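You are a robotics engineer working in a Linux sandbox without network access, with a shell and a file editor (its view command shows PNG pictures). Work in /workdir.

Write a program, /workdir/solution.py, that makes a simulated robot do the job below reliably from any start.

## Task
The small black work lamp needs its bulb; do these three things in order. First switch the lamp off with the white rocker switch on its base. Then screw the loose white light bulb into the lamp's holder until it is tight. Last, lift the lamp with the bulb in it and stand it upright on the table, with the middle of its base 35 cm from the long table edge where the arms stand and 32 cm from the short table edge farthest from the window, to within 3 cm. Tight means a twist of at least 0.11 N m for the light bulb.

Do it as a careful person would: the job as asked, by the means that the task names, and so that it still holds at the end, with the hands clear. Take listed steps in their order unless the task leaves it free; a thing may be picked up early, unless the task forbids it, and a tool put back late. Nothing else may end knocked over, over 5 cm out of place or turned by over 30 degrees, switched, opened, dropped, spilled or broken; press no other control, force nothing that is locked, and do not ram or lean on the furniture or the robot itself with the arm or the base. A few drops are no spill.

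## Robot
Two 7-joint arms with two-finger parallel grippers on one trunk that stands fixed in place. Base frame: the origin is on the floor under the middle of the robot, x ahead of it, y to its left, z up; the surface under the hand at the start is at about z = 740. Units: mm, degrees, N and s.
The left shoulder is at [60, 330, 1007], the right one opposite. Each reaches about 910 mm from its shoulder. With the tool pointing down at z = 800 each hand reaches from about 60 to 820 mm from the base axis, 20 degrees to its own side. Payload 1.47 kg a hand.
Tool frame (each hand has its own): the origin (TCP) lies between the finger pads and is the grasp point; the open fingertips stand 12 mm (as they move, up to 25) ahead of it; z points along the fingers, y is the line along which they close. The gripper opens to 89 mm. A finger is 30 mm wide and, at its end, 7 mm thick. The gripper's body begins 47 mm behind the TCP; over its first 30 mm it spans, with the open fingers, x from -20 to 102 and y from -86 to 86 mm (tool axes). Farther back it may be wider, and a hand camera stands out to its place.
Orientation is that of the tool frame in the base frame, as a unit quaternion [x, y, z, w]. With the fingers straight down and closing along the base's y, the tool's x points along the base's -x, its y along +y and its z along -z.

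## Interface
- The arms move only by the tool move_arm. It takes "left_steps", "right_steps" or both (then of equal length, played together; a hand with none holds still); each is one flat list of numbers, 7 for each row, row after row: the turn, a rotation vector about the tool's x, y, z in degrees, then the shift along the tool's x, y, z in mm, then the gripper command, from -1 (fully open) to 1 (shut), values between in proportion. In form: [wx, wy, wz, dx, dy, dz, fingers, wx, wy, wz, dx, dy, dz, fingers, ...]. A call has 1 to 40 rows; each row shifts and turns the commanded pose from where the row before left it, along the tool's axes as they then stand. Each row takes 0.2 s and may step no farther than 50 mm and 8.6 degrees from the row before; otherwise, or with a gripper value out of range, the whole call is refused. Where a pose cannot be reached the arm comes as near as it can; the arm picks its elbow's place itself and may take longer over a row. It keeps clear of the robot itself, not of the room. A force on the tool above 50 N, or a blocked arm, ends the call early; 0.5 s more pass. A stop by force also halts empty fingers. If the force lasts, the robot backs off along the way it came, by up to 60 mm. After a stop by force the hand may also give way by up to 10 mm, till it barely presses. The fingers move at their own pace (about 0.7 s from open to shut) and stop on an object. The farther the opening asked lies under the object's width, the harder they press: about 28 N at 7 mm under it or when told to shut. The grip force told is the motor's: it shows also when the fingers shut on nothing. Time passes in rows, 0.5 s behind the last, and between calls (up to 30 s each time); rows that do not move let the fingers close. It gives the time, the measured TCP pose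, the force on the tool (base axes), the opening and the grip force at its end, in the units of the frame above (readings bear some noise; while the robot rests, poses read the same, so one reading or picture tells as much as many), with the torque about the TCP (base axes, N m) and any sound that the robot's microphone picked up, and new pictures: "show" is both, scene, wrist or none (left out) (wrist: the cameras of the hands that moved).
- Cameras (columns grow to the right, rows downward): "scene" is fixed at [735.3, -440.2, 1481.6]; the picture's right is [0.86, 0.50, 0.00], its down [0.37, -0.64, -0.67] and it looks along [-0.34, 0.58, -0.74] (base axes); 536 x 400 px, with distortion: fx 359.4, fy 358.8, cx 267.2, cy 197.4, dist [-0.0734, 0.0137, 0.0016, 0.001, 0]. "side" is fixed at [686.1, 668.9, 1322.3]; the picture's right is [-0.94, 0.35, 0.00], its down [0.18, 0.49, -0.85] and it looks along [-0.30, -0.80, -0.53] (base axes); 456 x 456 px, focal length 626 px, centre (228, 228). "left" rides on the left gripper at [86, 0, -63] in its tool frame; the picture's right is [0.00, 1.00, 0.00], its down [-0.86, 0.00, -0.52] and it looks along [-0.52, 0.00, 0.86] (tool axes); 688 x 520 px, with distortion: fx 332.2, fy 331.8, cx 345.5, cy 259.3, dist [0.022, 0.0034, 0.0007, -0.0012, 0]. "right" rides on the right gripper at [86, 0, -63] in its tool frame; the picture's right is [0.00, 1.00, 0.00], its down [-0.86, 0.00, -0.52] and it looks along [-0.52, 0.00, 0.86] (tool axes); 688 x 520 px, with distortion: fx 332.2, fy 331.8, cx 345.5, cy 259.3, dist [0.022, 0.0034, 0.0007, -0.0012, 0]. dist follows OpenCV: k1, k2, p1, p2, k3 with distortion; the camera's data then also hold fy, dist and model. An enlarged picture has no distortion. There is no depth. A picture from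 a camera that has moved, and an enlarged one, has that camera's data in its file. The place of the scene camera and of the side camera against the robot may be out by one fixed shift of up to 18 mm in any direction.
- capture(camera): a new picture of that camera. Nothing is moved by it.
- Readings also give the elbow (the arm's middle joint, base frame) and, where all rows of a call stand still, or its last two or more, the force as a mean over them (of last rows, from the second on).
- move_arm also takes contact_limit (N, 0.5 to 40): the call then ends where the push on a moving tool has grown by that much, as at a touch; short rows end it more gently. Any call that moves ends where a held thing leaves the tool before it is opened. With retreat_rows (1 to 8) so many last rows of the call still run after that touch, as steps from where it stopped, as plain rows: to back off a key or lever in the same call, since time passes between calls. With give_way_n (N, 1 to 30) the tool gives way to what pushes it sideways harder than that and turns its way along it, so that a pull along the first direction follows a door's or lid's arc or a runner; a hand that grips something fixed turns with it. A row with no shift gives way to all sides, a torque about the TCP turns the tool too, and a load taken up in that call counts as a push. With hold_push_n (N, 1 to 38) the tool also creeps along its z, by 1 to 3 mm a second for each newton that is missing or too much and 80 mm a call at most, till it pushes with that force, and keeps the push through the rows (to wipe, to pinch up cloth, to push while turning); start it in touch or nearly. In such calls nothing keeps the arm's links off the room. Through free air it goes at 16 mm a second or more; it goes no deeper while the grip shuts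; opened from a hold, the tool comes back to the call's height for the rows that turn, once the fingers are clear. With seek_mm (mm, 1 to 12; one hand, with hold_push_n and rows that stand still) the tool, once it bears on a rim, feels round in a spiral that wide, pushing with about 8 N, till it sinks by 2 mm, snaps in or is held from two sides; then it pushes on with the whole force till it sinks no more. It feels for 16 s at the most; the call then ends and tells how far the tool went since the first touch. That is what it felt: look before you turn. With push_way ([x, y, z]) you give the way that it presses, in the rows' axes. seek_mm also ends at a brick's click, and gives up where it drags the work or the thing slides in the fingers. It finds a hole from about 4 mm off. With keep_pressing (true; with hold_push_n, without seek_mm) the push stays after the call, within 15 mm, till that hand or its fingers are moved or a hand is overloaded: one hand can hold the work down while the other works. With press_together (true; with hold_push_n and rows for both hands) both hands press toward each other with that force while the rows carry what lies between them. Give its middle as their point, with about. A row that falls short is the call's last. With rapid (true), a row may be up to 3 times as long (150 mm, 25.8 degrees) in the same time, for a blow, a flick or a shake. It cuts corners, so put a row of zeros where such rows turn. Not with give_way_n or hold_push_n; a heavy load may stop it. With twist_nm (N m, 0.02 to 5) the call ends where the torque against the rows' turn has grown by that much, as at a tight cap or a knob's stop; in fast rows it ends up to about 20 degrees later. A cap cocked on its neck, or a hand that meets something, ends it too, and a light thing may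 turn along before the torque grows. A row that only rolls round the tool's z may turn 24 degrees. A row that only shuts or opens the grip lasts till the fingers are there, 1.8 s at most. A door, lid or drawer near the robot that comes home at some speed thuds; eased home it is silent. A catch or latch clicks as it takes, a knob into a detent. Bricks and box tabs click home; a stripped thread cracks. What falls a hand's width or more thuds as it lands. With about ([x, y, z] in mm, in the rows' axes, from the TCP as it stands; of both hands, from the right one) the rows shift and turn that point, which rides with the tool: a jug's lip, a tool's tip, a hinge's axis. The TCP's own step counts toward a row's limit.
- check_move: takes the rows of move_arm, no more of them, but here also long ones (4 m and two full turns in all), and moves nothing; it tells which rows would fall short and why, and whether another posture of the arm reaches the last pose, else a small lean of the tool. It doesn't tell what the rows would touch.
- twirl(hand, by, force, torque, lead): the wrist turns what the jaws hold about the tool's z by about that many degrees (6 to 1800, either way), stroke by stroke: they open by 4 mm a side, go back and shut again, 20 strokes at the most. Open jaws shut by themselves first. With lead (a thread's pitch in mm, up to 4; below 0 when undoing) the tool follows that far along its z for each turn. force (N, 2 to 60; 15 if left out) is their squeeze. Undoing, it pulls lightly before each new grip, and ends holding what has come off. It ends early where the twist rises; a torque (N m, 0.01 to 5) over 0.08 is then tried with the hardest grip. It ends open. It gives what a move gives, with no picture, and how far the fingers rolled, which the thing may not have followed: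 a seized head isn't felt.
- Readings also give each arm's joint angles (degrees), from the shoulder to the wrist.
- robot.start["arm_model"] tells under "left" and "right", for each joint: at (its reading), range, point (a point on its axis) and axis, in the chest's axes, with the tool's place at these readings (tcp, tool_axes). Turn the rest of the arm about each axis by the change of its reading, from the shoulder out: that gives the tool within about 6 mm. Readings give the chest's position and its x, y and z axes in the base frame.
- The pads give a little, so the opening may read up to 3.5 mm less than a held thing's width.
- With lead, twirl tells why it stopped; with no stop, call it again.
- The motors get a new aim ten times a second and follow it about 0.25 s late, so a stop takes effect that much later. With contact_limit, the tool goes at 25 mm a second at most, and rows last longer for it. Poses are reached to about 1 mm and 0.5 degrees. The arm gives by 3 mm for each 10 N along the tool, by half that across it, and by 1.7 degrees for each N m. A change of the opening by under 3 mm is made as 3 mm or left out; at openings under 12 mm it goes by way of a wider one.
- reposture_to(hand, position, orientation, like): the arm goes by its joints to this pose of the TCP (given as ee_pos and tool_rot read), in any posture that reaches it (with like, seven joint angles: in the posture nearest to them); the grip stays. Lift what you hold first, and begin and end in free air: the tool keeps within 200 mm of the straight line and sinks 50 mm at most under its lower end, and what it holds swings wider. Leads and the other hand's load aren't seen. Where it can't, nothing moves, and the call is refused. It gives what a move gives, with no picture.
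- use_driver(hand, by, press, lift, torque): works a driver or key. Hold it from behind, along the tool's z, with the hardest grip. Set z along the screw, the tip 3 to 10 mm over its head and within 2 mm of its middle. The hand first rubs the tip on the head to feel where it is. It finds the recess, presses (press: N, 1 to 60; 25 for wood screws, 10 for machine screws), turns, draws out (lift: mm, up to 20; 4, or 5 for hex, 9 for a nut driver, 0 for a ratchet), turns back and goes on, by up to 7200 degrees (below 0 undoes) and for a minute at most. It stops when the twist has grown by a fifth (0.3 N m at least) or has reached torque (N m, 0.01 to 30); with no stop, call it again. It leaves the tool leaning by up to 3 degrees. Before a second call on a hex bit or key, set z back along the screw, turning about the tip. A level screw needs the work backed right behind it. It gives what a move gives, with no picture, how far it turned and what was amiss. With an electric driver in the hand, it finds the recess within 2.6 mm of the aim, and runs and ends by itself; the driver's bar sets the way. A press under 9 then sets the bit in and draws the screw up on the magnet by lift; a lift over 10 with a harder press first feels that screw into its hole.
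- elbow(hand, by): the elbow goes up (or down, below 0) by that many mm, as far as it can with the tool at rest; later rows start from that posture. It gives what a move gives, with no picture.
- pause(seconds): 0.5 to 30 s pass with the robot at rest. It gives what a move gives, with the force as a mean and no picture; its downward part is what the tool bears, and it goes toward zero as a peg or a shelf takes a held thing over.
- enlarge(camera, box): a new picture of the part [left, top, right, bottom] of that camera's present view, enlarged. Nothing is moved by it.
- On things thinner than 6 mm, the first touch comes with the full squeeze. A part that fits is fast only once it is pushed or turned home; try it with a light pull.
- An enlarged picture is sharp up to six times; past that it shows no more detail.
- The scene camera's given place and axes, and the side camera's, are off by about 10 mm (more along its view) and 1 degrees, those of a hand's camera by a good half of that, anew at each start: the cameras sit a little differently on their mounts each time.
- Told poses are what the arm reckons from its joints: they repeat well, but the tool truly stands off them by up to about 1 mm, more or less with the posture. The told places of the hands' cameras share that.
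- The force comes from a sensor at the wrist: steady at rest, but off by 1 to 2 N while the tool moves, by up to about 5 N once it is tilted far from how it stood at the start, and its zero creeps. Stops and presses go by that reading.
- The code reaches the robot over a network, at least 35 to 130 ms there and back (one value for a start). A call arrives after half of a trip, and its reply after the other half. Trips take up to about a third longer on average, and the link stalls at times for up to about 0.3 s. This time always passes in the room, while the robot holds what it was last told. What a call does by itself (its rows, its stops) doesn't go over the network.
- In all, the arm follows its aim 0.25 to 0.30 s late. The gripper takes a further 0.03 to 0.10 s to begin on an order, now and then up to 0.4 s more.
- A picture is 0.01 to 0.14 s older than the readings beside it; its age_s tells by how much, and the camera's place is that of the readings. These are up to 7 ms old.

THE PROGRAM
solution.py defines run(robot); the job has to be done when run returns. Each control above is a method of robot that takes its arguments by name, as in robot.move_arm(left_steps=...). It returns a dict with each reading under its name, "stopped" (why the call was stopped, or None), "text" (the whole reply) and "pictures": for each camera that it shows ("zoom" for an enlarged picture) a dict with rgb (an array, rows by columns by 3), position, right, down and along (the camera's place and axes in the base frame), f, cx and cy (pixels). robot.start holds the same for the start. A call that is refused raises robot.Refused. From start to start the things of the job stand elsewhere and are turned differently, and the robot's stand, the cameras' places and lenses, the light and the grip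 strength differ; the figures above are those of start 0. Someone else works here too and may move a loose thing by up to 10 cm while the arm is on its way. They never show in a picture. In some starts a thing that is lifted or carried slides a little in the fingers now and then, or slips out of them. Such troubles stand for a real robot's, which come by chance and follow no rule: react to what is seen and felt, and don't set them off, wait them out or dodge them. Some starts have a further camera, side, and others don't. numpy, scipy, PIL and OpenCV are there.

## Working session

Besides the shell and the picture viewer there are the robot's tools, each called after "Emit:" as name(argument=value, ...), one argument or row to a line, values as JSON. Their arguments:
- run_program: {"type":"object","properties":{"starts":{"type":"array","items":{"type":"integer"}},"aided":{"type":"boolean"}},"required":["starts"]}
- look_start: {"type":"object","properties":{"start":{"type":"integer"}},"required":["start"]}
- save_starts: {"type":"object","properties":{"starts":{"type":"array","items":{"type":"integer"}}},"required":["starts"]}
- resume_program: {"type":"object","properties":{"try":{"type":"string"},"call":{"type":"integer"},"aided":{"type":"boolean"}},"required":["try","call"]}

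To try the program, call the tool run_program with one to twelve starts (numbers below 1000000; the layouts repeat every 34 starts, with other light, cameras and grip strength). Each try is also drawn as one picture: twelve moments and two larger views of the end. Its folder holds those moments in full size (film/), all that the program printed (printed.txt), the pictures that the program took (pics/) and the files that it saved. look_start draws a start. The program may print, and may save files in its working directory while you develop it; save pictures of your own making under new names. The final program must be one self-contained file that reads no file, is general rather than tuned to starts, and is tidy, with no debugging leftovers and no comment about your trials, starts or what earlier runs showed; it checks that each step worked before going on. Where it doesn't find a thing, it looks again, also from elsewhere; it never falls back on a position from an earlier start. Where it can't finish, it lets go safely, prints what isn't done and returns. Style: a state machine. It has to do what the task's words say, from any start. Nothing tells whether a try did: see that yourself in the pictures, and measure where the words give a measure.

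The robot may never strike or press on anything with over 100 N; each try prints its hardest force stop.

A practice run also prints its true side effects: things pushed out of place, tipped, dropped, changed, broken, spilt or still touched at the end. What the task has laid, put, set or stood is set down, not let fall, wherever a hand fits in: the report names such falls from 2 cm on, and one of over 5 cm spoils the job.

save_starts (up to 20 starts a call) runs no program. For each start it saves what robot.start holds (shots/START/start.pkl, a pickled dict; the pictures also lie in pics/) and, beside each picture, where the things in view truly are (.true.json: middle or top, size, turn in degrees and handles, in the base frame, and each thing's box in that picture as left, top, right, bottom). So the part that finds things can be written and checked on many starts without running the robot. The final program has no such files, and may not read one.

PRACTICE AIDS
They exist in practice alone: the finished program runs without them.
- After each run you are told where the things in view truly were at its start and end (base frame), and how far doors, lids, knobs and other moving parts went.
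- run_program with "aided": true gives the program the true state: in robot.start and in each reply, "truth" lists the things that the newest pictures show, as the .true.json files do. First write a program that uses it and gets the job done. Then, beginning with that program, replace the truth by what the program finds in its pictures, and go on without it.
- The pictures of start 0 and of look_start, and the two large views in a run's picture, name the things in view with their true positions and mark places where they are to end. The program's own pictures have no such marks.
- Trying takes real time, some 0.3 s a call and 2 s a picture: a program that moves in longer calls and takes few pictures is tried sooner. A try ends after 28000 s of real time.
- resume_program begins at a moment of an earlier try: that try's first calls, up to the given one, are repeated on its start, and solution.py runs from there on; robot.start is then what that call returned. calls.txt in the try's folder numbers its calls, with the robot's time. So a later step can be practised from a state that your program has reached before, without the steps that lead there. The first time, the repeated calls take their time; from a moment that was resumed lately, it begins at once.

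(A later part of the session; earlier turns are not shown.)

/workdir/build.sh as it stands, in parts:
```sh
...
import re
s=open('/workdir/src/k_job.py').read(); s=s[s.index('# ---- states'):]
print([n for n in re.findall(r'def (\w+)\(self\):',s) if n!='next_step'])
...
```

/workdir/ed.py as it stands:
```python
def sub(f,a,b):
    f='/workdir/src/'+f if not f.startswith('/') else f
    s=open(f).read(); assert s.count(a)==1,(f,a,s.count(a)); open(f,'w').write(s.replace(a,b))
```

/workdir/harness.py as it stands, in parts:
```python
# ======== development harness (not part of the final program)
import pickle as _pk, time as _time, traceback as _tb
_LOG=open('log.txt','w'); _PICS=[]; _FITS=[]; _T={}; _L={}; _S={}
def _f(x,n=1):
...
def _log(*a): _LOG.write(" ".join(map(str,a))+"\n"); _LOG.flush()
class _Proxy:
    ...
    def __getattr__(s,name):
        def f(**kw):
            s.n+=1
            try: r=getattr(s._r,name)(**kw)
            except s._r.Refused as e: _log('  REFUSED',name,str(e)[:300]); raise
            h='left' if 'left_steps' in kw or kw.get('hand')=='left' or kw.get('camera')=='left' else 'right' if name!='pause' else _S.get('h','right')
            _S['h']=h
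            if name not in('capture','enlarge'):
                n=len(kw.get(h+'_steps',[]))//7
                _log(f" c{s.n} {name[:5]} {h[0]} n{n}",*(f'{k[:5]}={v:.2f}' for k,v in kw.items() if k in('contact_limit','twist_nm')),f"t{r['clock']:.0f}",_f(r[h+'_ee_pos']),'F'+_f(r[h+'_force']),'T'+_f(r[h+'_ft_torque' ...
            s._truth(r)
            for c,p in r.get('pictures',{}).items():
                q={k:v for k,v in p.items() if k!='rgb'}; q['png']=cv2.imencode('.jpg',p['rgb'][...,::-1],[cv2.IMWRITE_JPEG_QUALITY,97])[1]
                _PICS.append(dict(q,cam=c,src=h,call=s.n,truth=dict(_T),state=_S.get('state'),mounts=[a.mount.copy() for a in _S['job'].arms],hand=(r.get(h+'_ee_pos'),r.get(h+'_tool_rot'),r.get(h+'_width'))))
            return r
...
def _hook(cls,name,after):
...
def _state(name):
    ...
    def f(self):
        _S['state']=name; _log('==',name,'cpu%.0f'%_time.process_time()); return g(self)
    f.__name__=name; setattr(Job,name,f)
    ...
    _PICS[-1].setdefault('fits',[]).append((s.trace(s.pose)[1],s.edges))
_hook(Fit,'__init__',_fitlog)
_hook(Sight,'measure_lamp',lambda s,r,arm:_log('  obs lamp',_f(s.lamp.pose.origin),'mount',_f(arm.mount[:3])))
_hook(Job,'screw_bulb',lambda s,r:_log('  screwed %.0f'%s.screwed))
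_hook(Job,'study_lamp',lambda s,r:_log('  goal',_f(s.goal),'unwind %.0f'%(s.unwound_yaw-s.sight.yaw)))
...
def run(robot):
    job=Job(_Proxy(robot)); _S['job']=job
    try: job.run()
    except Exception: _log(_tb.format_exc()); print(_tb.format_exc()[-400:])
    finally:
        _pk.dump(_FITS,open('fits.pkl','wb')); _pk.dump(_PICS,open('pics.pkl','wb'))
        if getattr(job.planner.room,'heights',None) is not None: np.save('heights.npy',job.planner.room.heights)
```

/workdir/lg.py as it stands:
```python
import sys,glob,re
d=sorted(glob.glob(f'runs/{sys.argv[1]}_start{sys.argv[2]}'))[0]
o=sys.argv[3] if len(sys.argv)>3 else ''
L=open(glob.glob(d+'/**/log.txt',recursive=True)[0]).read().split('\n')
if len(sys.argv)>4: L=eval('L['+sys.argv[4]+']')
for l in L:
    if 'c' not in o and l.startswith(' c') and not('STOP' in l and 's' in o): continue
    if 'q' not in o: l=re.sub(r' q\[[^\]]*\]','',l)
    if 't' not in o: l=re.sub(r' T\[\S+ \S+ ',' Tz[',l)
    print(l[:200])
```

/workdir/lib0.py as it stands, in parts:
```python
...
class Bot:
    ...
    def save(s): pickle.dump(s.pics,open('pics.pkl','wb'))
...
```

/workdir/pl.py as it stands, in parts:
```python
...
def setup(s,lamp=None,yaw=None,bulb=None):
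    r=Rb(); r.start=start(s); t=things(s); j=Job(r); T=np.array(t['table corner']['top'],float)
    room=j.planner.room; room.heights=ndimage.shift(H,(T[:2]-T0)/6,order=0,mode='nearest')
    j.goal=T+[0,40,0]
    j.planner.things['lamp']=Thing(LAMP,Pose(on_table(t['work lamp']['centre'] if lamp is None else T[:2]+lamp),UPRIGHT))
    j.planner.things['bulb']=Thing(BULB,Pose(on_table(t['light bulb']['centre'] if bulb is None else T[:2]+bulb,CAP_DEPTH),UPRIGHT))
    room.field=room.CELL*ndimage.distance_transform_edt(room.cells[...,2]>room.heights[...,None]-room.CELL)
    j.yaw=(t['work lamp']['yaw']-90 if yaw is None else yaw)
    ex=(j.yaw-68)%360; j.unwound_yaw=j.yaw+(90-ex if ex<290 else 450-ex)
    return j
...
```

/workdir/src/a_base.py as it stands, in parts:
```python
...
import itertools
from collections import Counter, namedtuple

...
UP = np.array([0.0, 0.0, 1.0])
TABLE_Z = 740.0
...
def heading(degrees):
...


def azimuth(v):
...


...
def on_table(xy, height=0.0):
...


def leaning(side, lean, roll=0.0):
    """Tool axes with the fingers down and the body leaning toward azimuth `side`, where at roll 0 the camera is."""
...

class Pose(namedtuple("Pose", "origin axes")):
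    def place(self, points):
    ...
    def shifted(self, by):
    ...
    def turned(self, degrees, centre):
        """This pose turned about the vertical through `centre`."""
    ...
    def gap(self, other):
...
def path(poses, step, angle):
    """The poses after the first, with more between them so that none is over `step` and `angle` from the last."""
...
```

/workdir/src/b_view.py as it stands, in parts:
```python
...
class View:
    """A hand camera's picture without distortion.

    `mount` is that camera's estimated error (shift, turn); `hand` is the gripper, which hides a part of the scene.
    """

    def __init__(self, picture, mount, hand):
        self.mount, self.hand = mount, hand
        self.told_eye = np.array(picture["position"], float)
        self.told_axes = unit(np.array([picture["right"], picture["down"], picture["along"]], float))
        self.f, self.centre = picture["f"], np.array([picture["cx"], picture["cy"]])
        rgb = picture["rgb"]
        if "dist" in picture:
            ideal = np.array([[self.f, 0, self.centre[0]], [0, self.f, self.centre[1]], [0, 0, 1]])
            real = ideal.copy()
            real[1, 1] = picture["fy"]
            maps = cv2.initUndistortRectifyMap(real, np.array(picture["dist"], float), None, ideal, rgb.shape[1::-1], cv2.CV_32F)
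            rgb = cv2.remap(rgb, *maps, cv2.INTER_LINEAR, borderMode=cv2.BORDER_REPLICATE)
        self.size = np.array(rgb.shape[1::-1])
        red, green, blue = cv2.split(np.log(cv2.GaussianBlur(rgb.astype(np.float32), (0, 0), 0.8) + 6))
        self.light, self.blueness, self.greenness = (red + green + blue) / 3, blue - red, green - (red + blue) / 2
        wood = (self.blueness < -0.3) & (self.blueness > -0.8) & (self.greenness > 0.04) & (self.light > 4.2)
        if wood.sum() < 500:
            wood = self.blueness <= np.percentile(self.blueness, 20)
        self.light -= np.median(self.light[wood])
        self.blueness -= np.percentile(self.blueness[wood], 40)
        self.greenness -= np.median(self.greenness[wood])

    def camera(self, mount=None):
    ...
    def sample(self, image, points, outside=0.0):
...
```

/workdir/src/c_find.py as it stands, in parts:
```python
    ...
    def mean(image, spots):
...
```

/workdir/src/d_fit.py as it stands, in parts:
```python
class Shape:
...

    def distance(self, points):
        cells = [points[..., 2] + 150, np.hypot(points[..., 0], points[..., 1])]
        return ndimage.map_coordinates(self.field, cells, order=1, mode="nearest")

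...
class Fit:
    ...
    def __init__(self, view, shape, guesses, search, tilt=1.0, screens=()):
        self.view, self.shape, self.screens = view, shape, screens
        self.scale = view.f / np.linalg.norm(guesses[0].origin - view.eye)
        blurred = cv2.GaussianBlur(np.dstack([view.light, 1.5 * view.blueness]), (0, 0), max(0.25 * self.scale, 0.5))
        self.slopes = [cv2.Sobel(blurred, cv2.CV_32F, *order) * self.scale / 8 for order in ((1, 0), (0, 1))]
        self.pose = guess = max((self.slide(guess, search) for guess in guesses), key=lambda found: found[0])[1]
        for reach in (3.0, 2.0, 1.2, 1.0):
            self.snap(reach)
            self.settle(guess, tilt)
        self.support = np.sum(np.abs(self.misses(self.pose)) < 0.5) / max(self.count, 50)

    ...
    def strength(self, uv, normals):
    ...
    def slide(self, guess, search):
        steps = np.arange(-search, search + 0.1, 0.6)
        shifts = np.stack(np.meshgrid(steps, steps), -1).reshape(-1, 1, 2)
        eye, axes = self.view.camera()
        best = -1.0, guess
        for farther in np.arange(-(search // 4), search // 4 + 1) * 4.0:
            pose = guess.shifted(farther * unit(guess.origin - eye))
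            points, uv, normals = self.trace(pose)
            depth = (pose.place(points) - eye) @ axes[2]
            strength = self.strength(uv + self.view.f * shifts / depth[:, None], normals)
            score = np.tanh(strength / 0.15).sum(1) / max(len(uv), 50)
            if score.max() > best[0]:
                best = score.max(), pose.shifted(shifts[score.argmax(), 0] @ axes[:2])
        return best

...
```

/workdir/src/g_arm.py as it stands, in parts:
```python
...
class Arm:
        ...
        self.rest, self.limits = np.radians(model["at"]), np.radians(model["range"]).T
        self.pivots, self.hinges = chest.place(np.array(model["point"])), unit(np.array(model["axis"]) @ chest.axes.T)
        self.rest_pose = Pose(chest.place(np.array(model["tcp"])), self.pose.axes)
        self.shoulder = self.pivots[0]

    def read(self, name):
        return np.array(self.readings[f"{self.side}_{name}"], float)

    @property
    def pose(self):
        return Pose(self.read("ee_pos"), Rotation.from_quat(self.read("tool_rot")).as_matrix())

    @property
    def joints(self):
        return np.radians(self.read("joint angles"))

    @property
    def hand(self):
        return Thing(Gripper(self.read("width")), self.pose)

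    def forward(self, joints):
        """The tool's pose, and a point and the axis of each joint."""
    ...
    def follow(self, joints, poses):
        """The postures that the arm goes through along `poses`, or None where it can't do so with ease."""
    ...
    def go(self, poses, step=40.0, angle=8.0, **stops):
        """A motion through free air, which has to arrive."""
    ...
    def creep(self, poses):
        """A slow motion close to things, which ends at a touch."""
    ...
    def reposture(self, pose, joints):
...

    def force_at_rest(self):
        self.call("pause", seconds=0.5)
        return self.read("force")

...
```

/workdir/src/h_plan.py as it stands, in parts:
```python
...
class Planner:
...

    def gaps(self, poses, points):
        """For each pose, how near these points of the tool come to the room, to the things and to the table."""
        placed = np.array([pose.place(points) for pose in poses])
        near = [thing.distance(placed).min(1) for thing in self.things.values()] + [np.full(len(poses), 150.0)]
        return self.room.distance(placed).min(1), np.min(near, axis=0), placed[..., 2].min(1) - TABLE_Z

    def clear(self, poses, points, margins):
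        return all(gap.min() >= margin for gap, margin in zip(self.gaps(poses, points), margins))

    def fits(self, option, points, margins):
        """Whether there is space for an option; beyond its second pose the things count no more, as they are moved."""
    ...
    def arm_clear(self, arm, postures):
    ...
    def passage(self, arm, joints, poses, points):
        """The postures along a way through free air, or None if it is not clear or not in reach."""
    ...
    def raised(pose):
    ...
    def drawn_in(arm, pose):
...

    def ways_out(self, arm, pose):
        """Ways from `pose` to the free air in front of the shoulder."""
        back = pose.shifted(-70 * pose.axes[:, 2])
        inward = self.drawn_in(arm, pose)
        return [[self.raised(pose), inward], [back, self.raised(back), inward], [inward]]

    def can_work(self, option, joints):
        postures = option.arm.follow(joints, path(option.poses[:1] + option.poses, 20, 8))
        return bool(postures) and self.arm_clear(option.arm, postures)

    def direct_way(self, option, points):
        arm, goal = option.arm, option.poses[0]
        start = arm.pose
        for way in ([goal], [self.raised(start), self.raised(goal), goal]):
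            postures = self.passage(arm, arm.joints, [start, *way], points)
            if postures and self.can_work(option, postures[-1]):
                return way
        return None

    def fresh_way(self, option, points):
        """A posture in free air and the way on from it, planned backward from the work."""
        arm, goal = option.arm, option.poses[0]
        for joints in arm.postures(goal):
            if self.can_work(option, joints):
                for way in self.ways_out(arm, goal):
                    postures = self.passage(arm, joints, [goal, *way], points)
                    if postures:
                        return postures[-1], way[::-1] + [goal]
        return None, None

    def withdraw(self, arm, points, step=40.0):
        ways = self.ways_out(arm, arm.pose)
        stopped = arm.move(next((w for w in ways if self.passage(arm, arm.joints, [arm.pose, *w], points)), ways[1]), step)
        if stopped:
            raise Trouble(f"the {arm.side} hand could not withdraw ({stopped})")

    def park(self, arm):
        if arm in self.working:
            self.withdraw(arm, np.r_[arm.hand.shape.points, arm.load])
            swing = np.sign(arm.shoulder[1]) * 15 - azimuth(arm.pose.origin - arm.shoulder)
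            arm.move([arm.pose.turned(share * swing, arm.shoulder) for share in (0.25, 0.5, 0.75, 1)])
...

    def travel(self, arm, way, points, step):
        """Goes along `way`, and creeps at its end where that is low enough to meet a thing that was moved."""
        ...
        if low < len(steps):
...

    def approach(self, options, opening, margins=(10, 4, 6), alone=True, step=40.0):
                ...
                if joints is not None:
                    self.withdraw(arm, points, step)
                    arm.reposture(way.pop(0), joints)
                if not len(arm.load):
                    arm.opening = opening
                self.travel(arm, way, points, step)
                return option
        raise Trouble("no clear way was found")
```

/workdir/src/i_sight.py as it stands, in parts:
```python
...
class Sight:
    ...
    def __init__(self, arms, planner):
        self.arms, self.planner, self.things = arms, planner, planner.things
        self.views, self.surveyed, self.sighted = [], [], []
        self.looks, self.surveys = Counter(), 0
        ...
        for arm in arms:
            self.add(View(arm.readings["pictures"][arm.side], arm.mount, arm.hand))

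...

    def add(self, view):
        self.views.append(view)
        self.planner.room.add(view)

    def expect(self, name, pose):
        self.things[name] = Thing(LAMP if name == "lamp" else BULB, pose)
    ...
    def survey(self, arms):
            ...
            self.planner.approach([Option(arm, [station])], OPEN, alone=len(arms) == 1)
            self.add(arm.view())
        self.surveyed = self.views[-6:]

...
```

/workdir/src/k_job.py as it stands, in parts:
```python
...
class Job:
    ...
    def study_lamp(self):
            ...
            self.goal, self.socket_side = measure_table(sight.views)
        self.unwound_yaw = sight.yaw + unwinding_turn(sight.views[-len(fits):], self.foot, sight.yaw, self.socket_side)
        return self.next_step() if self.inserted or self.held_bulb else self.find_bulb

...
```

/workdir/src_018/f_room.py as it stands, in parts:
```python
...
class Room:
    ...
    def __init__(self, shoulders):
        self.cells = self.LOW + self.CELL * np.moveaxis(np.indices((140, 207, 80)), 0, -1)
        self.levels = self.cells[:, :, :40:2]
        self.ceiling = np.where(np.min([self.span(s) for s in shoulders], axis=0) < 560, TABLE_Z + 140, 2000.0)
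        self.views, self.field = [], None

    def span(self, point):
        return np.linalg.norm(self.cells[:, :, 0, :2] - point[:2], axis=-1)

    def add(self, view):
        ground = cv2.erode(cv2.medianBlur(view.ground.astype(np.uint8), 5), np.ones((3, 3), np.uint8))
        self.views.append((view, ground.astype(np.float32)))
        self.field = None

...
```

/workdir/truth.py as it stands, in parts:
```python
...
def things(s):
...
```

```bash
cd /workdir && python dg.py 020
```

```text
020 102(L0) str6/720 rel718.0 H153.9 walk0/0.0 tilt1 unw 137 car2 rock -0.63 0.33 0.32 0.32 0.23 like .83 .31 .96 .75 low carL0.68 lifL0.7 F11
020 104(L2) str8/719 rel714.0 H154.0 walk4/-5.0 tilt0 unw 138 car0 rock -0.67 0.34 0.32 like .89 .21 .95 .79 low griB0.61 insL0.73 F13
      !! lift_lamp: reposture_to was refused (it found no way there; nothing moved)
020 106(L4) str0/ relNone H[] walkNone/None tilt0 unw -36 car0 rock -0.76 like .95 .40 .97 .68 low finB0.88 stuL0.92 F1
020 109(L7) str12/717 rel718.0 H153.5 walk0/0.0 tilt1 unw -29 car1 rock -1.12 0.27 0.28 0.29 like .93 .25 .98 .80 low lifB0.78 insL0.79 F9
020 113(L11) str6/729 rel718.0 H153.5 walk2/-10.0 tilt0 unw -165 car2 rock -1.42 0.28 0.41 0.36 0.29 like .87 .25 .97 .95 low lifB0.69 griB0.81 F10
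020 116(L14) str6/729 rel715.0 H153.8 walk6/-13.0 tilt0 unw 55 car1 rock -0.94 0.33 0.46 0.23 like .88 .30 .97 .67 low lifB0.63 lifL0.66 F11
020 118(L16) str0/ relNone H[] walkNone/None tilt0 unw -169 car0 rock -1.34 like .89 .28 .98 .83 low finB0.88 stuL0.9 F1
020 121(L19) str6/720 rel715.0 H154.0 walk1/-4.0 tilt1 unw -175 -170 car2 rock -1.09 0.22 0.55 0.30 0.33 0.17 like .90 .28 .97 .73 low carL0.65 lifL0.67 F17
        TRUTH other power button [721.0, -83.0, 1073.0] [755.0, -115.0, 1108.0]
        TRUTH other fan speed button [717.0, -114.0, 1073.0] [754.0, -146.0, 1107.0]
        TRUTH other reset button [722.0, -137.0, 1074.0] [762.0, -169.0, 1107.0]
        TRUTH other front radiator rotor [834.0, -191.0, 941.0] [861.0, -210.0, 961.0]
      !! inspect_lamp: the left hand did not get there (out of reach)
        TRUTH other fan speed button [754.0, -146.0, 1107.0] [709.0, -147.0, 1073.0]
        TRUTH other power button [755.0, -115.0, 1108.0] [710.0, -116.0, 1073.0]
        TRUTH other reset button [762.0, -169.0, 1107.0] [717.0, -170.0, 1074.0]
      !! survey: the right hand did not get there (out of reach)
        TRUTH other front radiator rotor [861.0, -210.0, 961.0] [834.0, -211.0, 941.0]
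020 131(L29) str18/725 rel714.0 H153.8 walk4/-12.0 tilt1 unw -30 car1 rock -1.18 0.37 0.41 0.33 like .85 .27 .93 .83 low lifL0.79 carL0.79 F10
020 132(L30) str6/729 rel717.0 H154.1 walk4/-13.0 tilt0 unw 59 car1 rock -0.80 0.37 0.33 0.19 like .81 .34 .98 .78 low lifB0.64 carL0.72 F10
020 134(L32) str18/715 rel716.0 H153.8 walk0/-1.0 tilt1 unw 26 car1 rock -1.90 0.29 0.26 0.28 like .73 .17 .97 .77 low griB0.73 lifB0.8 F10
020 135(L33) str6/731 rel720.0 H153.4 walk4/-8.0 tilt1 unw -156 car1 rock -1.40 0.33 0.37 0.26 like .80 .25 .95 .80 low griL0.81 carL0.82 F10
```

```bash
cd /workdir && free -m; cat /sys/fs/cgroup/memory.max /sys/fs/cgroup/memory.events /sys/fs/cgroup/memory.peak 2>/dev/null; for s in 104 106 118; do echo "--- $s"; tail -4 runs/020_start$s/log.txt | cut -c1-200; cat runs/020_start$s/printed.txt; ls runs/020_start$s; done; python lg.py 020 121 cq | awk '/== lift_lamp/{f=1} f' | head -50 | cut -c1-190
```

```text
               total        used        free      shared  buff/cache   available
Mem:            3984         331        3652          13         221        3653
Swap:              0           0           0
--- 104
 c200 move_ l n32 conta=12.00 t395 [607.7 87.2 907.0] F[-0.6 0.0 0.1] T[-0.010 -0.090 0.010] w88.8 q[22 22 4 100 -8 50 -145] 
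  option left lean9 side185 cam185 None gaps [90 35 154] cpu76
  fit LAMP [667.7 94.0 740.1] ax[-0.4 -0.1] sup0.83/180 pic 46
  obs lamp [667.6 93.8 740.0] mount [0.8 2.4 5.2]
lift_lamp: reposture_to was refused (it found no way there; nothing moved)
calls.txt
film
film.png
log.txt
pics
printed.txt
solution.py
--- 106
 c31 move_ l n4 t59 [457.7 -42.2 953.6] F[-0.2 -0.2 0.0] T[0.030 -0.030 0.010] w88.8 q[58 15 -13 101 -6 64 -87] 
  option left lean9 side225 cam225 None gaps [165 113 199] cpu19
  fit BULB [501.3 0.6 817.9] ax[0.2 0.1] sup0.88/120 pic 15
== press_switch cpu19
calls.txt
film
film.png
log.txt
pics
printed.txt
solution.py
--- 118
 c31 move_ l n4 t53 [509.2 -142.6 952.0] F[0.0 0.2 0.3] T[-0.030 0.020 -0.010] w88.8 q[52 39 -4 64 -7 77 -84] 
  option left lean9 side225 cam225 None gaps [161 113 199] cpu28
  fit BULB [548.2 -99.8 818.3] ax[0.0 -0.2] sup0.88/117 pic 15
== press_switch cpu28
calls.txt
film
film.png
log.txt
pics
printed.txt
solution.py
== lift_lamp cpu73
 c186 move_ r n7 t392 [416.7 -109.5 1049.1] F[0.4 -0.5 -0.1] Tz[0.010] w88.8 q[27 -16 2 122 7 69 131] 
 c187 move_ r n12 t395 [466.4 -438.2 1049.8] F[0.2 -0.4 -0.1] Tz[0.010] w88.8 q[4 -17 -20 122 0 68 137] 
 c188 move_ l n2 t396 [465.8 439.0 1049.8] F[0.7 0.0 0.8] Tz[0.030] w88.8 q[65 -24 -63 111 -28 87 -45] 
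 c189 repos l n0 t398 [383.5 61.9 1049.4] F[1.3 1.6 2.2] Tz[0.030] w88.8 q[72 4 -7 109 -45 99 -52] 
 c190 move_ l n5 t400 [511.8 -41.8 990.5] F[1.7 1.9 2.2] Tz[0.040] w72.0 q[64 38 -9 73 -44 95 -62] 
 c191 move_ l n35 conta=12.00 t409 [511.5 -41.6 818.2] F[1.5 1.6 2.1] Tz[0.050] w72.0 q[62 50 -8 79 -44 81 -48] 
  option left lean55 side236 cam236 None gaps [82 0 25] cpu82
  fit LAMP [557.5 25.3 740.7] ax[-0.3 -0.5] sup0.77/164 pic 48
  fit BULB [556.8 24.8 893.2] ax[0.5 1.1] sup0.84/43 pic 48
  height 152.5
 c193 move_ l n16 conta=12.00 t413 [556.1 24.6 817.7] F[1.3 1.9 2.4] Tz[-0.010] w72.0 q[58 46 -12 88 -47 73 -50] 
 c194 move_ l n1 t415 [555.8 23.9 817.7] F[0.9 2.9 2.5] Tz[0.010] w36.5 q[58 46 -12 88 -47 73 -50] 
 c195 move_ l n6 t416 [557.3 23.8 860.8] F[1.2 1.9 -3.8] Tz[0.000] w36.5 q[58 41 -12 89 -47 75 -53] 
  TRUTH work lamp [557.0, 24.0, 833.0] yaw 58.0 tilt 0
  TRUTH light bulb [557.0, 24.0, 911.0] yaw -91.0 tilt 0
== carry_lamp cpu83
  fit LAMP [558.6 23.7 784.5] ax[-0.3 -0.6] sup0.65/135 pic 49
 c197 move_ l n8 conta=3.50 t419 [554.4 19.0 860.6] F[0.2 1.1 -3.9] Tz[-0.100] w36.5 q[59 30 -12 107 -62 58 -53] 
  TRUTH work lamp [554.0, 20.0, 833.0] yaw 38.0 tilt 0
  TRUTH light bulb [554.0, 20.0, 911.0] yaw -111.0 tilt 0
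 c198 move_ l n8 conta=3.50 t422 [553.1 5.5 861.6] F[-1.1 0.0 -4.6] Tz[-0.040] w36.5 q[58 23 -14 118 -82 41 -51] 
  TRUTH work lamp [553.0, 6.0, 832.0] yaw 21.0 tilt 1
  TRUTH light bulb [554.0, 6.0, 910.0] yaw -128.0 tilt 1
 c199 move_ l n8 conta=3.50 t424 [546.7 -17.5 860.6] F[-2.4 -1.0 -4.7] Tz[0.150] w36.5 q[55 21 -15 121 -108 26 -44] 
  TRUTH work lamp [547.0, -16.0, 832.0] yaw 0.0 tilt 1
  TRUTH light bulb [548.0, -17.0, 909.0] yaw -149.0 tilt 1
 c200 move_ l n8 conta=3.50 t426 [539.6 -48.4 861.3] F[-3.0 -1.8 -5.4] Tz[0.380] w36.5 q[48 22 -10 116 -144 14 -25] 
  TRUTH work lamp [540.0, -48.0, 832.0] yaw -20.0 tilt 1
  TRUTH light bulb [541.0, -48.0, 910.0] yaw -169.0 tilt 1
 c201 move_ l n4 conta=3.50 t428 [535.7 -68.8 860.9] F[-2.9 -1.8 -5.5] Tz[0.390] w36.5 q[38 24 1 112 -165 11 -13] 
  TRUTH work lamp [536.0, -68.0, 832.0] yaw -30.0 tilt 1
  TRUTH light bulb [537.0, -68.0, 909.0] yaw -179.0 tilt 1
== set_lamp_down cpu83
 c202 move_ l n26 conta=10.00 t434 [535.5 -68.8 819.4] F[-3.3 -2.0 -2.3] Tz[0.460] w36.5 q[36 28 4 113 -167 17 -12] STOP stopped in row 26 (left hand): the force on the tool changed by as mu
  TRUTH work lamp [536.0, -68.0, 790.0] yaw -30.0 tilt 0
  TRUTH light bulb [536.0, -68.0, 868.0] yaw -179.0 tilt 0
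 c203 move_ l n1 t435 [535.4 -68.8 819.4] F[-3.1 -2.1 0.5] Tz[0.430] w71.5 q[36 28 4 113 -167 17 -12] 
 c204 move_ l n16 conta=12.00 t439 [470.1 -21.3 819.1] F[-3.0 -1.7 0.7] Tz[0.380] w71.5 q[35 17 6 132 -169 24 -9] 
== inspect_lamp cpu83
 c205 move_ l n9 t443 [379.4 57.5 1050.0] F[-2.8 -1.9 0.4] Tz[0.400] w71.5 q[10 -31 14 142 -129 -20 -50] 
 c206 repos l n0 t446 [368.9 46.1 1049.7] F[-0.7 -0.4 0.2] Tz[0.020] w71.5 q[43 -18 2 124 -4 66 -149] 
 c207 move_ l n5 t448 [478.2 -52.6 962.3] F[-0.7 -0.6 -0.1] Tz[0.020] w88.8 q[42 13 2 103 -6 56 -148] 
 c208 move_ l n12 conta=12.00 t451 [478.2 -52.8 908.1] F[-0.6 -0.7 0.3] Tz[0.020] w88.8 q[42 16 3 108 -7 48 -147] 
  option left lean9 side165 cam165 None gaps [165 36 154] cpu85
  fit LAMP [537.1 -70.0 740.6] ax[-0.5 -0.0] sup0.87/177 pic 51
  fit BULB [535.0 -69.7 894.2] ax[-0.9 0.2] sup0.91/90 pic 51
  height 153.6
  rocker [242.00 0.33]
== lift_lamp cpu86
```

```bash
cd /workdir && python lg.py 020 121 cq | awk '/== lift_lamp/{f=1} f' | sed -n '51,92p' | grep -v TRUTH.[wl] | cut -c1-250; ls runs/020_start121/film; grep -B4 "refused" runs/020_start104/log.txt | cut -c1-200|head; grep REFUSED runs/020_start104/log.txt
```

```text
 c211 move_ l n27 conta=12.00 t460 [465.4 -108.1 818.1] F[-0.1 0.8 2.2] Tz[-0.110] w71.5 q[82 47 -20 94 -56 67 -47] 
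  option left lean65 side209 cam209 None gaps [47 0 6] cpu87
  fit LAMP [537.8 -69.4 740.8] ax[0.0 0.1] sup0.67/152 pic 52
  fit BULB [536.6 -69.7 892.5] ax[1.8 1.5] sup0.79/76 pic 52
  height 151.8
 c213 move_ l n17 conta=12.00 t465 [536.2 -68.4 818.3] F[0.0 1.0 2.2] Tz[-0.130] w71.5 q[76 47 -22 95 -61 59 -48] 
 c214 move_ l n1 t466 [536.2 -68.4 818.4] F[0.6 0.7 2.1] Tz[-0.060] w36.5 q[76 47 -22 95 -61 59 -48] 
 c215 move_ l n6 t468 [535.6 -68.9 860.4] F[-0.4 0.7 -4.0] Tz[-0.080] w36.5 q[76 42 -22 96 -61 62 -52] 
== carry_lamp cpu88
  fit LAMP [538.7 -68.0 782.9] ax[-0.5 -1.0] sup0.69/121 pic 53
 c217 move_ l n8 conta=3.50 t470 [534.6 -70.9 861.0] F[-2.0 -0.3 -4.2] Tz[0.010] w36.5 q[79 33 -28 111 -83 43 -44] 
 c218 move_ l n8 conta=3.50 t473 [533.8 -76.1 860.9] F[-2.7 -1.6 -4.5] Tz[0.270] w36.5 q[76 29 -31 117 -116 30 -28] 
 c219 move_ l n8 conta=3.50 t475 [531.6 -84.6 860.7] F[-3.1 -2.4 -4.8] Tz[0.480] w36.5 q[68 26 -25 118 -157 25 -4] 
== set_lamp_down cpu88
 c220 move_ l n26 conta=10.00 t481 [531.7 -84.7 818.4] F[-2.5 -2.5 -2.2] Tz[0.480] w36.5 q[66 32 -22 117 -158 30 -1] STOP stopped in row 26 (left hand): the force on the tool changed by as much as was
 c221 move_ l n1 t482 [531.7 -84.7 818.4] F[-2.6 -1.6 0.9] Tz[0.370] w72.0 q[66 32 -22 117 -158 30 -1] 
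 c222 move_ l n16 conta=12.00 t486 [461.6 -45.5 818.4] F[-2.8 -1.7 0.9] Tz[0.380] w72.0 q[71 21 -22 135 -155 38 -4] 
== inspect_lamp cpu88
 c223 move_ l n9 t490 [366.6 41.8 1049.8] F[-2.9 -1.6 0.6] Tz[0.390] w72.0 q[60 -41 -17 158 -105 22 -78] 
 c224 move_ l n12 t494 [466.5 438.6 1049.1] F[0.1 0.8 2.1] Tz[-0.090] w72.0 q[27 -51 -36 160 -106 40 -86] 
 c225 move_ r n6 t496 [499.8 -239.7 956.0] F[0.5 -0.5 0.5] Tz[0.010] w88.8 q[17 -7 -8 128 8 53 125] 
 c226 move_ r n24 conta=12.00 t501 [516.7 -142.9 906.3] F[0.3 -0.9 -0.1] Tz[0.010] w88.8 q[22 5 -2 123 10 48 118] 
  option right lean9 side255 cam255 None gaps [94 36 154] cpu90
  fit LAMP [533.6 -84.9 739.2] ax[-0.2 0.2] sup0.82/179 pic 55
  fit BULB [533.0 -84.7 893.2] ax[-0.1 0.8] sup0.88/90 pic 55
  height 154.0
  rocker [185.00 0.17]
== finish cpu90
 c229 move_ r n6 t505 [447.2 -171.8 1048.8] F[0.2 -1.0 -0.5] Tz[0.000] w88.8 q[21 -16 -2 121 7 70 122] 
 c230 move_ r n8 t507 [465.6 -437.9 1049.0] F[0.4 -0.6 0.1] Tz[0.010] w88.8 q[4 -17 -20 121 2 70 126] 
!! The job is done.

00_0s.png
01_25s.png
02_50s.png
03_76s.png
04_103s.png
05_137s.png
06_163s.png
07_210s.png
08_260s.png
09_327s.png
10_413s.png
11_507s.png
  rocker [16.00 0.32]
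== lift_lamp cpu59
 c165 move_ l n9 t309 [462.1 212.6 1049.5] F[-0.3 0.5 0.3] T[-0.060 -0.060 0.000] w88.8 q[11 -14 0 118 9 73 100] 
  REFUSED reposture_to it found no way there; nothing moved
!! lift_lamp: reposture_to was refused (it found no way there; nothing moved)
  REFUSED reposture_to it found no way there; nothing moved
```

```bash
cd /workdir && python lg.py 020 121 cq | grep -B22 -A14 "inspect_lamp: the left" | grep -v TRUTH.[wl] | cut -c1-250;  python lg.py 020 104 cq | grep -B12 -m1 "REFUSED" | cut -c1-200
```

```text
 c125 move_ r n3 t248 [556.0 25.0 893.0] F[-1.6 -1.6 4.9] Tz[-0.070] w53.3 q[49 46 -14 63 -4 86 -46] 
 c126 move_ r n2 t249 [556.1 25.1 893.0] F[-2.6 -2.4 8.0] Tz[-0.070] w53.3 q[49 46 -14 63 -4 86 -46] 
 c127 move_ r n1 t250 [556.0 24.9 893.0] F[0.3 0.2 7.1] Tz[-0.090] w53.3 q[49 46 -14 64 -4 85 -46] 
 c128 move_ r n10 twist=0.15 t251 [556.1 24.6 893.0] F[1.0 -0.3 0.5] Tz[0.000] w53.3 q[49 45 -14 64 -4 85 -46] STOP stopped in row 3 (right hand): the torque grew by the amount asked; the commanded po
 c129 move_ r n3 t252 [556.1 24.7 892.9] F[-1.0 -1.6 5.0] Tz[-0.020] w53.3 q[49 46 -14 64 -4 85 -46] 
 c130 move_ r n2 t253 [556.2 24.7 892.9] F[-2.0 -2.5 8.0] Tz[-0.070] w53.3 q[49 46 -14 64 -4 85 -46] 
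 c131 move_ r n1 t254 [556.1 24.6 892.9] F[0.7 -0.3 7.4] Tz[-0.080] w53.3 q[49 45 -14 64 -4 85 -46] 
 c132 move_ r n4 t256 [555.7 25.0 892.9] F[-2.3 -1.6 9.4] Tz[0.160] w53.3 q[48 47 -14 61 -2 88 -41] 
 c133 move_ r n1 t257 [555.6 25.0 892.8] F[0.1 -0.5 -0.1] Tz[0.000] w71.5 q[48 47 -14 61 -2 88 -41] 
  fit LAMP [556.3 23.6 739.5] ax[-0.0 -0.3] sup0.72/171 pic 30
  fit BULB [556.4 22.9 893.3] ax[-0.2 -1.3] sup0.79/89 pic 30
  height 153.7
  screwed 720
== inspect_lamp cpu51
 c135 move_ r n9 t260 [558.6 45.4 963.3] F[-0.1 -0.4 0.4] Tz[0.010] w71.5 q[45 62 -14 21 -1 112 -42] 
 c136 move_ r n16 t262 [658.4 -124.6 977.7] F[-15.7 -4.8 -3.5] Tz[0.070] w71.5 q[34 47 -19 48 -2 95 -43] STOP stopped in row 8 (right hand): the force on the tool passed its limit at 50 N (the reading
  TRUTH other power button [721.0, -83.0, 1073.0] [755.0, -115.0, 1108.0]
  TRUTH other fan speed button [717.0, -114.0, 1073.0] [754.0, -146.0, 1107.0]
  TRUTH other reset button [722.0, -137.0, 1074.0] [762.0, -169.0, 1107.0]
  TRUTH other front radiator rotor [834.0, -191.0, 941.0] [861.0, -210.0, 961.0]
 c137 move_ l n15 t266 [530.6 29.8 997.5] F[0.6 0.4 0.6] Tz[0.020] w88.8 q[55 22 -24 86 1 78 -66] 
!! inspect_lamp: the left hand did not get there (out of reach)
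== recover cpu52
 c138 move_ l n5 t269 [415.2 103.6 1050.1] F[0.5 0.4 0.3] Tz[0.020] w88.8 q[60 -8 -21 111 -11 82 -58] 
 c139 move_ l n12 t272 [466.6 438.7 1049.8] F[0.8 -0.2 0.3] Tz[0.020] w88.8 q[38 -11 -45 111 -15 82 -54] 
== survey cpu52
 c140 move_ l n17 t276 [291.0 199.8 1074.6] F[0.4 -0.1 0.2] Tz[0.000] w88.8 q[74 -46 -30 130 -17 95 -128] 
  option left lean5 side360 cam180 None gaps [217 150 322] cpu52
 c142 move_ r n15 t281 [290.2 -198.1 1087.5] F[0.2 0.0 -0.3] Tz[0.010] w88.8 q[48 -37 -14 128 -5 95 -142] 
  TRUTH other fan speed button [754.0, -146.0, 1107.0] [709.0, -147.0, 1073.0]
  TRUTH other power button [755.0, -115.0, 1108.0] [710.0, -116.0, 1073.0]
  TRUTH other reset button [762.0, -169.0, 1107.0] [717.0, -170.0, 1074.0]
!! survey: the right hand did not get there (out of reach)
== recover cpu53
 c143 move_ l n5 t283 [424.9 124.3 1050.3] F[0.7 -0.2 0.4] Tz[0.000] w88.8 q[84 -13 -50 111 -7 82 -144] 
 c144 move_ l n12 t286 [464.8 438.5 1049.0] F[-0.1 -0.6 0.2] Tz[0.010] w88.8 q[60 -23 -64 111 -17 84 -134] 
== inspect_lamp cpu57
 c159 move_ l n9 t292 [451.9 181.0 1045.0] F[0.2 0.3 -0.6] Tz[0.000] w71.5 q[-0 -29 20 136 8 50 -176] 
 c160 repos l n0 t298 [463.0 213.4 1049.9] F[-0.2 0.6 -0.2] Tz[0.010] w71.5 q[11 -14 0 118 9 73 99] 
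 c161 move_ l n7 t300 [668.0 152.9 961.2] F[-0.5 0.8 -0.5] Tz[0.020] w88.8 q[12 32 2 75 8 71 101] 
 c162 move_ l n12 conta=12.00 t303 [667.8 153.3 908.6] F[-0.2 0.6 -0.2] Tz[0.010] w88.8 q[12 33 1 82 9 64 100] 
  option left lean9 side90 cam90 None gaps [66 36 154] cpu58
  fit LAMP [667.4 94.4 739.2] ax[0.2 -0.4] sup0.73/178 pic 34
  fit BULB [668.0 94.0 893.2] ax[0.4 -0.8] sup0.87/89 pic 34
  height 154.0
  rocker [16.00 0.32]
== lift_lamp cpu59
 c165 move_ l n9 t309 [462.1 212.6 1049.5] F[-0.3 0.5 0.3] Tz[0.000] w88.8 q[11 -14 0 118 9 73 100] 
  REFUSED reposture_to it found no way there; nothing moved
```

```bash
cd /workdir && grep -h -A1 "== survey" -A25 runs/020_start104/log.txt runs/020_start121/log.txt | grep place; python - <<'P'
from ed import sub
f='/workdir/src/h_plan.py'
s=open(f).read()
a=s.index('    def gaps(self'); b=s.index('    def clear(self')
s=s[:a]+'''    def gaps(self, poses, points):
        """For each pose, how near these points of the tool come to the room, to the things and to the table."""
        found = []
        for k in range(0, len(poses), 100):
            placed = np.array([pose.place(points) for pose in poses[k:k + 100]])
            near = [thing.distance(placed).min(1) for thing in self.things.values()] + [np.full(len(placed), 150.0)]
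            found.append([self.room.distance(placed).min(1), np.min(near, axis=0), placed[..., 2].min(1) - TABLE_Z])
        return np.hstack(found)

'''+s[b:]
a=s.index('    def ways_out(self'); b=s.index('    def travel(self')
s=s[:a]+'''    def ways_out(self, arm, pose):
        """Ways from `pose` to the free air in front of the shoulder."""
        back, inward = pose.shifted(-70 * pose.axes[:, 2]), self.drawn_in(arm, pose)
        aside = [pose.shifted(along * pose.axes[:, 0] + 20 * UP) for along in (70, -70)]
        return [[self.raised(pose), inward], [back, self.raised(back), inward], [inward], [pose.shifted(60 * UP), inward],
                *([first, inward] for first in (back, *aside))]

    def way_out(self, arm, joints, pose, points):
        """The first of the ways out that is clear and in reach, and the posture at its end."""
        for way in self.ways_out(arm, pose):
            postures = self.passage(arm, joints, [pose, *way], points)
            if postures:
                return way, postures[-1]
        return None, None

    def can_work(self, option, joints):
        """Whether the arm can go through the option's poses from this posture, and get away afterward."""
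        arm, last = option.arm, option.poses[-1]
        postures = arm.follow(joints, path(option.poses[:1] + option.poses, 20, 8))
        return bool(postures) and self.arm_clear(arm, postures) and any(
            arm.follow(postures[-1], path([last, *way], 20, 8)) for way in self.ways_out(arm, last)[:2])

    def direct_way(self, option, points):
        arm, goal = option.arm, option.poses[0]
        start = arm.pose
        for way in ([goal], [self.raised(start), self.raised(goal), goal]):
            postures = self.passage(arm, arm.joints, [start, *way], points)
            if postures and self.can_work(option, postures[-1]) and self.way_out(arm, postures[-1], goal, points)[0]:
                return way
        return None

    def fresh_way(self, option, points):
        """A posture in free air and the way on from it, planned backward from the work."""
        arm, goal = option.arm, option.poses[0]
        for joints in arm.postures(goal):
            if self.can_work(option, joints):
                way, posture = self.way_out(arm, joints, goal, points)
                if way:
                    return posture, way[::-1] + [goal]
        return None, None

    def withdraw(self, arm, points, step=40.0):
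        """Takes a hand to the free air; where no way there is surely clear, it creeps along the roomiest one."""
        def promise(way):
            steps = path([arm.pose, *way], 20, 8)
            return bool(arm.follow(arm.joints, steps)), np.minimum(self.gaps(steps, points).min(0), 15).mean()

        clear, _ = self.way_out(arm, arm.joints, arm.pose, points)
        if clear:
            arm.go(clear, step)
        else:
            arm.creep(max(self.ways_out(arm, arm.pose), key=promise))

    def park(self, arm):
        if arm in self.working:
            points = np.r_[arm.hand.shape.points, arm.load]
            self.withdraw(arm, points)
            swing = np.sign(arm.shoulder[1]) * 15 - azimuth(arm.pose.origin - arm.shoulder)
            way = [arm.pose.turned(share * swing, arm.shoulder) for share in np.linspace(0, 1, 5)]
            if self.passage(arm, arm.joints, way, points):
                arm.go(way)
            else:
                arm.go_home()
            self.working.remove(arm)

'''+s[b:]
open(f,'w').write(s)
sub('h_plan.py','''                    self.withdraw(arm, points, step)
                    arm.reposture(way.pop(0), joints)
''','''                    self.withdraw(arm, points, step)
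                    entry = way.pop(0)
                    try:
                        arm.reposture(entry, joints)
                    except Trouble:
                        arm.go_home()
                        arm.reposture(entry, joints)
''')
sub('g_arm.py','''    def force_at_rest(self):''','''    def go_home(self):
        """Takes an easy posture with the fingers down, in front of the shoulder."""
        home = Pose(on_table(self.shoulder + 340 * heading(10 * np.sign(self.shoulder[1])), 330), leaning(180, 0))
        self.reposture(home, next(self.postures(home), self.rest))

    def force_at_rest(self):''')
# ---- memory
sub('f_room.py','''        self.cells = self.LOW + self.CELL * np.moveaxis(np.indices((140, 207, 80)), 0, -1)
        self.levels = self.cells[:, :, :40:2]
''','''        self.levels = self.LOW + self.CELL * np.moveaxis(np.mgrid[:140, :207, :40:2], 0, -1)
''')
sub('f_room.py',"self.views, self.field = [], None","self.views, self.field = deque(maxlen=24), None")
sub('f_room.py',"self.cells[:, :, 0, :2]","self.levels[:, :, 0, :2]")
sub('f_room.py','''        ground = cv2.erode(cv2.medianBlur(view.ground.astype(np.uint8), 5), np.ones((3, 3), np.uint8))
        self.views.append((view, ground.astype(np.float32)))
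''','''        self.views.append(view)
''')
s=open('/workdir/src/f_room.py').read(); a=s.index('    def distance(self, points):')
s=s[:a]+'''    def heights(self):
        free = np.zeros(self.levels.shape[:3], bool)
        for view in self.views:
            ground = cv2.erode(cv2.medianBlur(view.ground.astype(np.uint8), 5), np.ones((3, 3), np.uint8))
            free |= view.sample(ground.astype(np.float32), self.levels) > 0.9
        airy = ndimage.minimum_filter1d(free, 3, axis=2, origin=-1)
        z = self.levels[..., 2]
        tops = airy & ~np.pad(airy, ((0, 0), (0, 0), (1, 0)))[:, :, :-1] & (z < TABLE_Z + 140)
        heights = np.maximum(np.where(airy, z, np.inf).min(2), np.where(tops, z, 0).max(2))
        return ndimage.grey_opening(np.minimum(heights, self.ceiling), size=(5, 5))

    def distance(self, points):
        if self.field is None:
            above = TABLE_Z + self.CELL * np.arange(1, 81) > self.heights()[..., None]
            self.field = np.dstack([cv2.distanceTransform(np.ascontiguousarray(level, np.uint8), cv2.DIST_L2, 0) for level in above.T]).swapaxes(0, 1)
        cells = np.moveaxis((points - self.LOW) / self.CELL, -1, 0)
        return ndimage.map_coordinates(self.field, cells, order=1, mode="nearest")
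'''
s=s.replace('''            self.field = np.dstack([cv2.distanceTransform(np.ascontiguousarray(level, np.uint8), cv2.DIST_L2, 0) for level in above.T]).swapaxes(0, 1)
''','''            self.field = self.CELL * ndimage.distance_transform_edt(above).astype(np.float32)
''')
open('/workdir/src/f_room.py','w').write(s)
sub('a_base.py',"Counter, namedtuple","Counter, deque, namedtuple")
sub('b_view.py',"self.light, self.blueness, self.greenness = (red","self.light, self.blueness, greenness = (red")
sub('b_view.py',"(self.greenness > 0.04)","(greenness > 0.04)")
sub('b_view.py','''        self.greenness -= np.median(self.greenness[wood])
''','''        greenness -= np.median(greenness[wood])
        self.ground = (np.abs(self.blueness) < 0.19) & (np.abs(greenness + 0.02) < 0.07) & (self.light > -0.9)
''')
sub('b_view.py','''
    @property
    def ground(self):
        """Where the picture shows bare wood or carpet."""
        return (np.abs(self.blueness) < 0.19) & (np.abs(self.greenness + 0.02) < 0.07) & (self.light > -0.9)
''','')
sub('b_view.py','''    `mount` is that camera's''','''    `light` and `blueness` are measured against the table's wood, and `ground` marks bare wood or carpet.
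    `mount` is that camera's''')
sub('d_fit.py','''        self.support = np.sum(''','''        del self.slopes
        self.support = np.sum(''')
sub('d_fit.py','''            strength = self.strength(uv + self.view.f * shifts / depth[:, None], normals)
            score = np.tanh(strength / 0.15).sum(1) / max(len(uv), 50)
''','''            strengths = (self.strength(uv + self.view.f * row / depth[:, None], normals) for row in np.array_split(shifts, 8))
            score = np.concatenate([np.tanh(strength / 0.15).sum(1) for strength in strengths]) / max(len(uv), 50)
''')
sub('i_sight.py',"self.views, self.surveyed, self.sighted = [], [], []","self.views, self.surveyed, self.sighted = planner.room.views, [], []")
sub('i_sight.py','''            self.add(View(''','''            planner.room.add(View(''')
sub('i_sight.py','''    def add(self, view):
        self.views.append(view)
        self.planner.room.add(view)

''','''    def latest(self, count):
        return list(self.views)[-count:]

''')
s=open('/workdir/src/i_sight.py').read().replace("self.add(arm.view())","self.planner.room.add(arm.view())").replace("self.views[-6:]","self.latest(6)"); open('/workdir/src/i_sight.py','w').write(s)
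sub('k_job.py',"sight.views[-len(fits):]","sight.latest(len(fits))")
h='/workdir/harness.py'
sub(h,"        if getattr(job.planner.room,'heights',None) is not None: np.save('heights.npy',job.planner.room.heights)","        np.save('heights.npy',job.planner.room.heights())")
sub(h,"_log('==',name,'cpu%.0f'%_time.process_time())","_log('==',name,'cpu%.0f'%_time.process_time(),'mem%d'%(_res.getrusage(0).ru_maxrss/1024))")
sub(h,"import pickle as _pk,","import resource as _res, pickle as _pk,")
sub(h,"_log('  REFUSED',name,str(e)[:300])","_log('  REFUSED',name,str(e)[:300],name[0]=='r' and (_f(kw['position']),_f(kw['like'],0)))")
sub(h,"_hook(Fit,'__init__',_fitlog)","""_hook(Fit,'__init__',_fitlog)
_hook(Arm,'go_home',lambda s,r:_log('!! home',s.side))
_hook(Planner,'way_out',lambda s,r,arm,j,pose,pts:r[0] is None and pose.gap(arm.pose)[0]<1e-6 and _log('!! no way out',arm.side))""")
sub('/workdir/pl.py',"room.heights=ndimage.shift(H,(T[:2]-T0)/6,order=0,mode='nearest')","hh=ndimage.shift(H,(T[:2]-T0)/6,order=0,mode='nearest'); room.heights=lambda:hh")
sub('/workdir/pl.py',"    room.field=room.CELL*ndimage.distance_transform_edt(room.cells[...,2]>room.heights[...,None]-room.CELL)\n","")
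P
./build.sh; (/usr/bin/time -v python pl.py "range(0,34,2)" 2>/tmp/time.txt > /tmp/a3.txt & python pl.py "range(1,34,2)" > /tmp/b3.txt; wait; cat /tmp/a3.txt /tmp/b3.txt | sort -n | sed 's/ [0-9]*s / /g' > /tmp/o3; diff /tmp/o2 /tmp/o3 | grep '^>'; grep -i "maximum res" /tmp/time.txt || tail -3 /tmp/time.txt)
```

```text
  place [672.0 88.0 740.0] 0.89
  place [688.0 84.0 740.0] 0.21
  place [668.0 92.0 740.0] 0.92
  place [668.0 92.0 740.0] 0.88
  place [556.0 12.0 740.0] 0.90
  place [864.0 188.0 740.0] 0.28
  place [556.0 20.0 740.0] 0.89
  place [556.0 24.0 740.0] 0.88
Not done: switching the lamp off, screwing the bulb in, standing the lamp at its place.
>  1 | press l 1/0 room99 L20/190/323 | pick r 1/0 room100 L20/240/240 | str l 3/2 room58 20/300/140 | carry l 1/0 room83 L55/180>180 w16 
>  7 | press l 1/0 room79 L20/160/27 | pick r 1/0 room39 L20/240/240 | str l 29/28 room30 20/290/140 | carry l 1/0 room55 L55/180>180 w-14 
>  9 | press r 2/1 room45 L20/240/107 | pick r 1/0 room47 L20/240/240 | str l 9/8 room45 20/260/110 | carry l 5/4 room55 L55/226>154 w-97 
> 11 | press r 2/1 room45 L20/270/137 | pick l 1/0 room97 L20/240/240 | str l 3/2 room46 20/300/140 | carry r 72/89 room109 L55/222>138 w-151 SHORT8
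> 13 | press r 2/1 room23 L40/240/138 | pick r 1/0 room36 L20/240/240 | str r 58/57 room62 30/200/60 | carry l 50/89 room44 L55/226>134 w-168 SHORT16
> 15 | press l 1/0 room173 L50/170/260 | pick r 1/0 room115 L20/240/240 | str l 36/35 room129 20/280/140 | carry r 1/0 room127 L55/210>150 w-86 
> 21 | press r 4/3 room44 L20/280/147 | pick r 1/0 room110 L20/240/240 | str l 2/1 room95 20/280/140 | carry l 27/44 room59 L55/240>120 w-172 
> 25 | press r 2/1 room74 L20/180/133 | pick r 1/0 room84 L20/240/240 | str l 1/0 room48 20/290/140 | carry l 1/0 room82 L55/164>196 w58 
> 27 | press l 1/0 room28 L40/200/122 | pick r 1/0 room72 L20/240/240 | str l 16/15 room62 20/280/110 | carry l 1/12 room16 L55/174>226 w76 
> 31 | press l 33/32 room27 L20/100/38 | pick l 2/1 room43 L20/240/240 | str l 30/29 room41 20/250/80 | carry r 4/109 room29 L55/170>260 w164 SHORT14
> 33 | press l 1/0 room111 L20/240/302 | pick r 1/0 room104 L20/240/240 | str l 3/2 room80 20/300/140 | carry l 13/12 room100 L55/258>142 w-141 
bash: line 283: /usr/bin/time: No such file or directory
```

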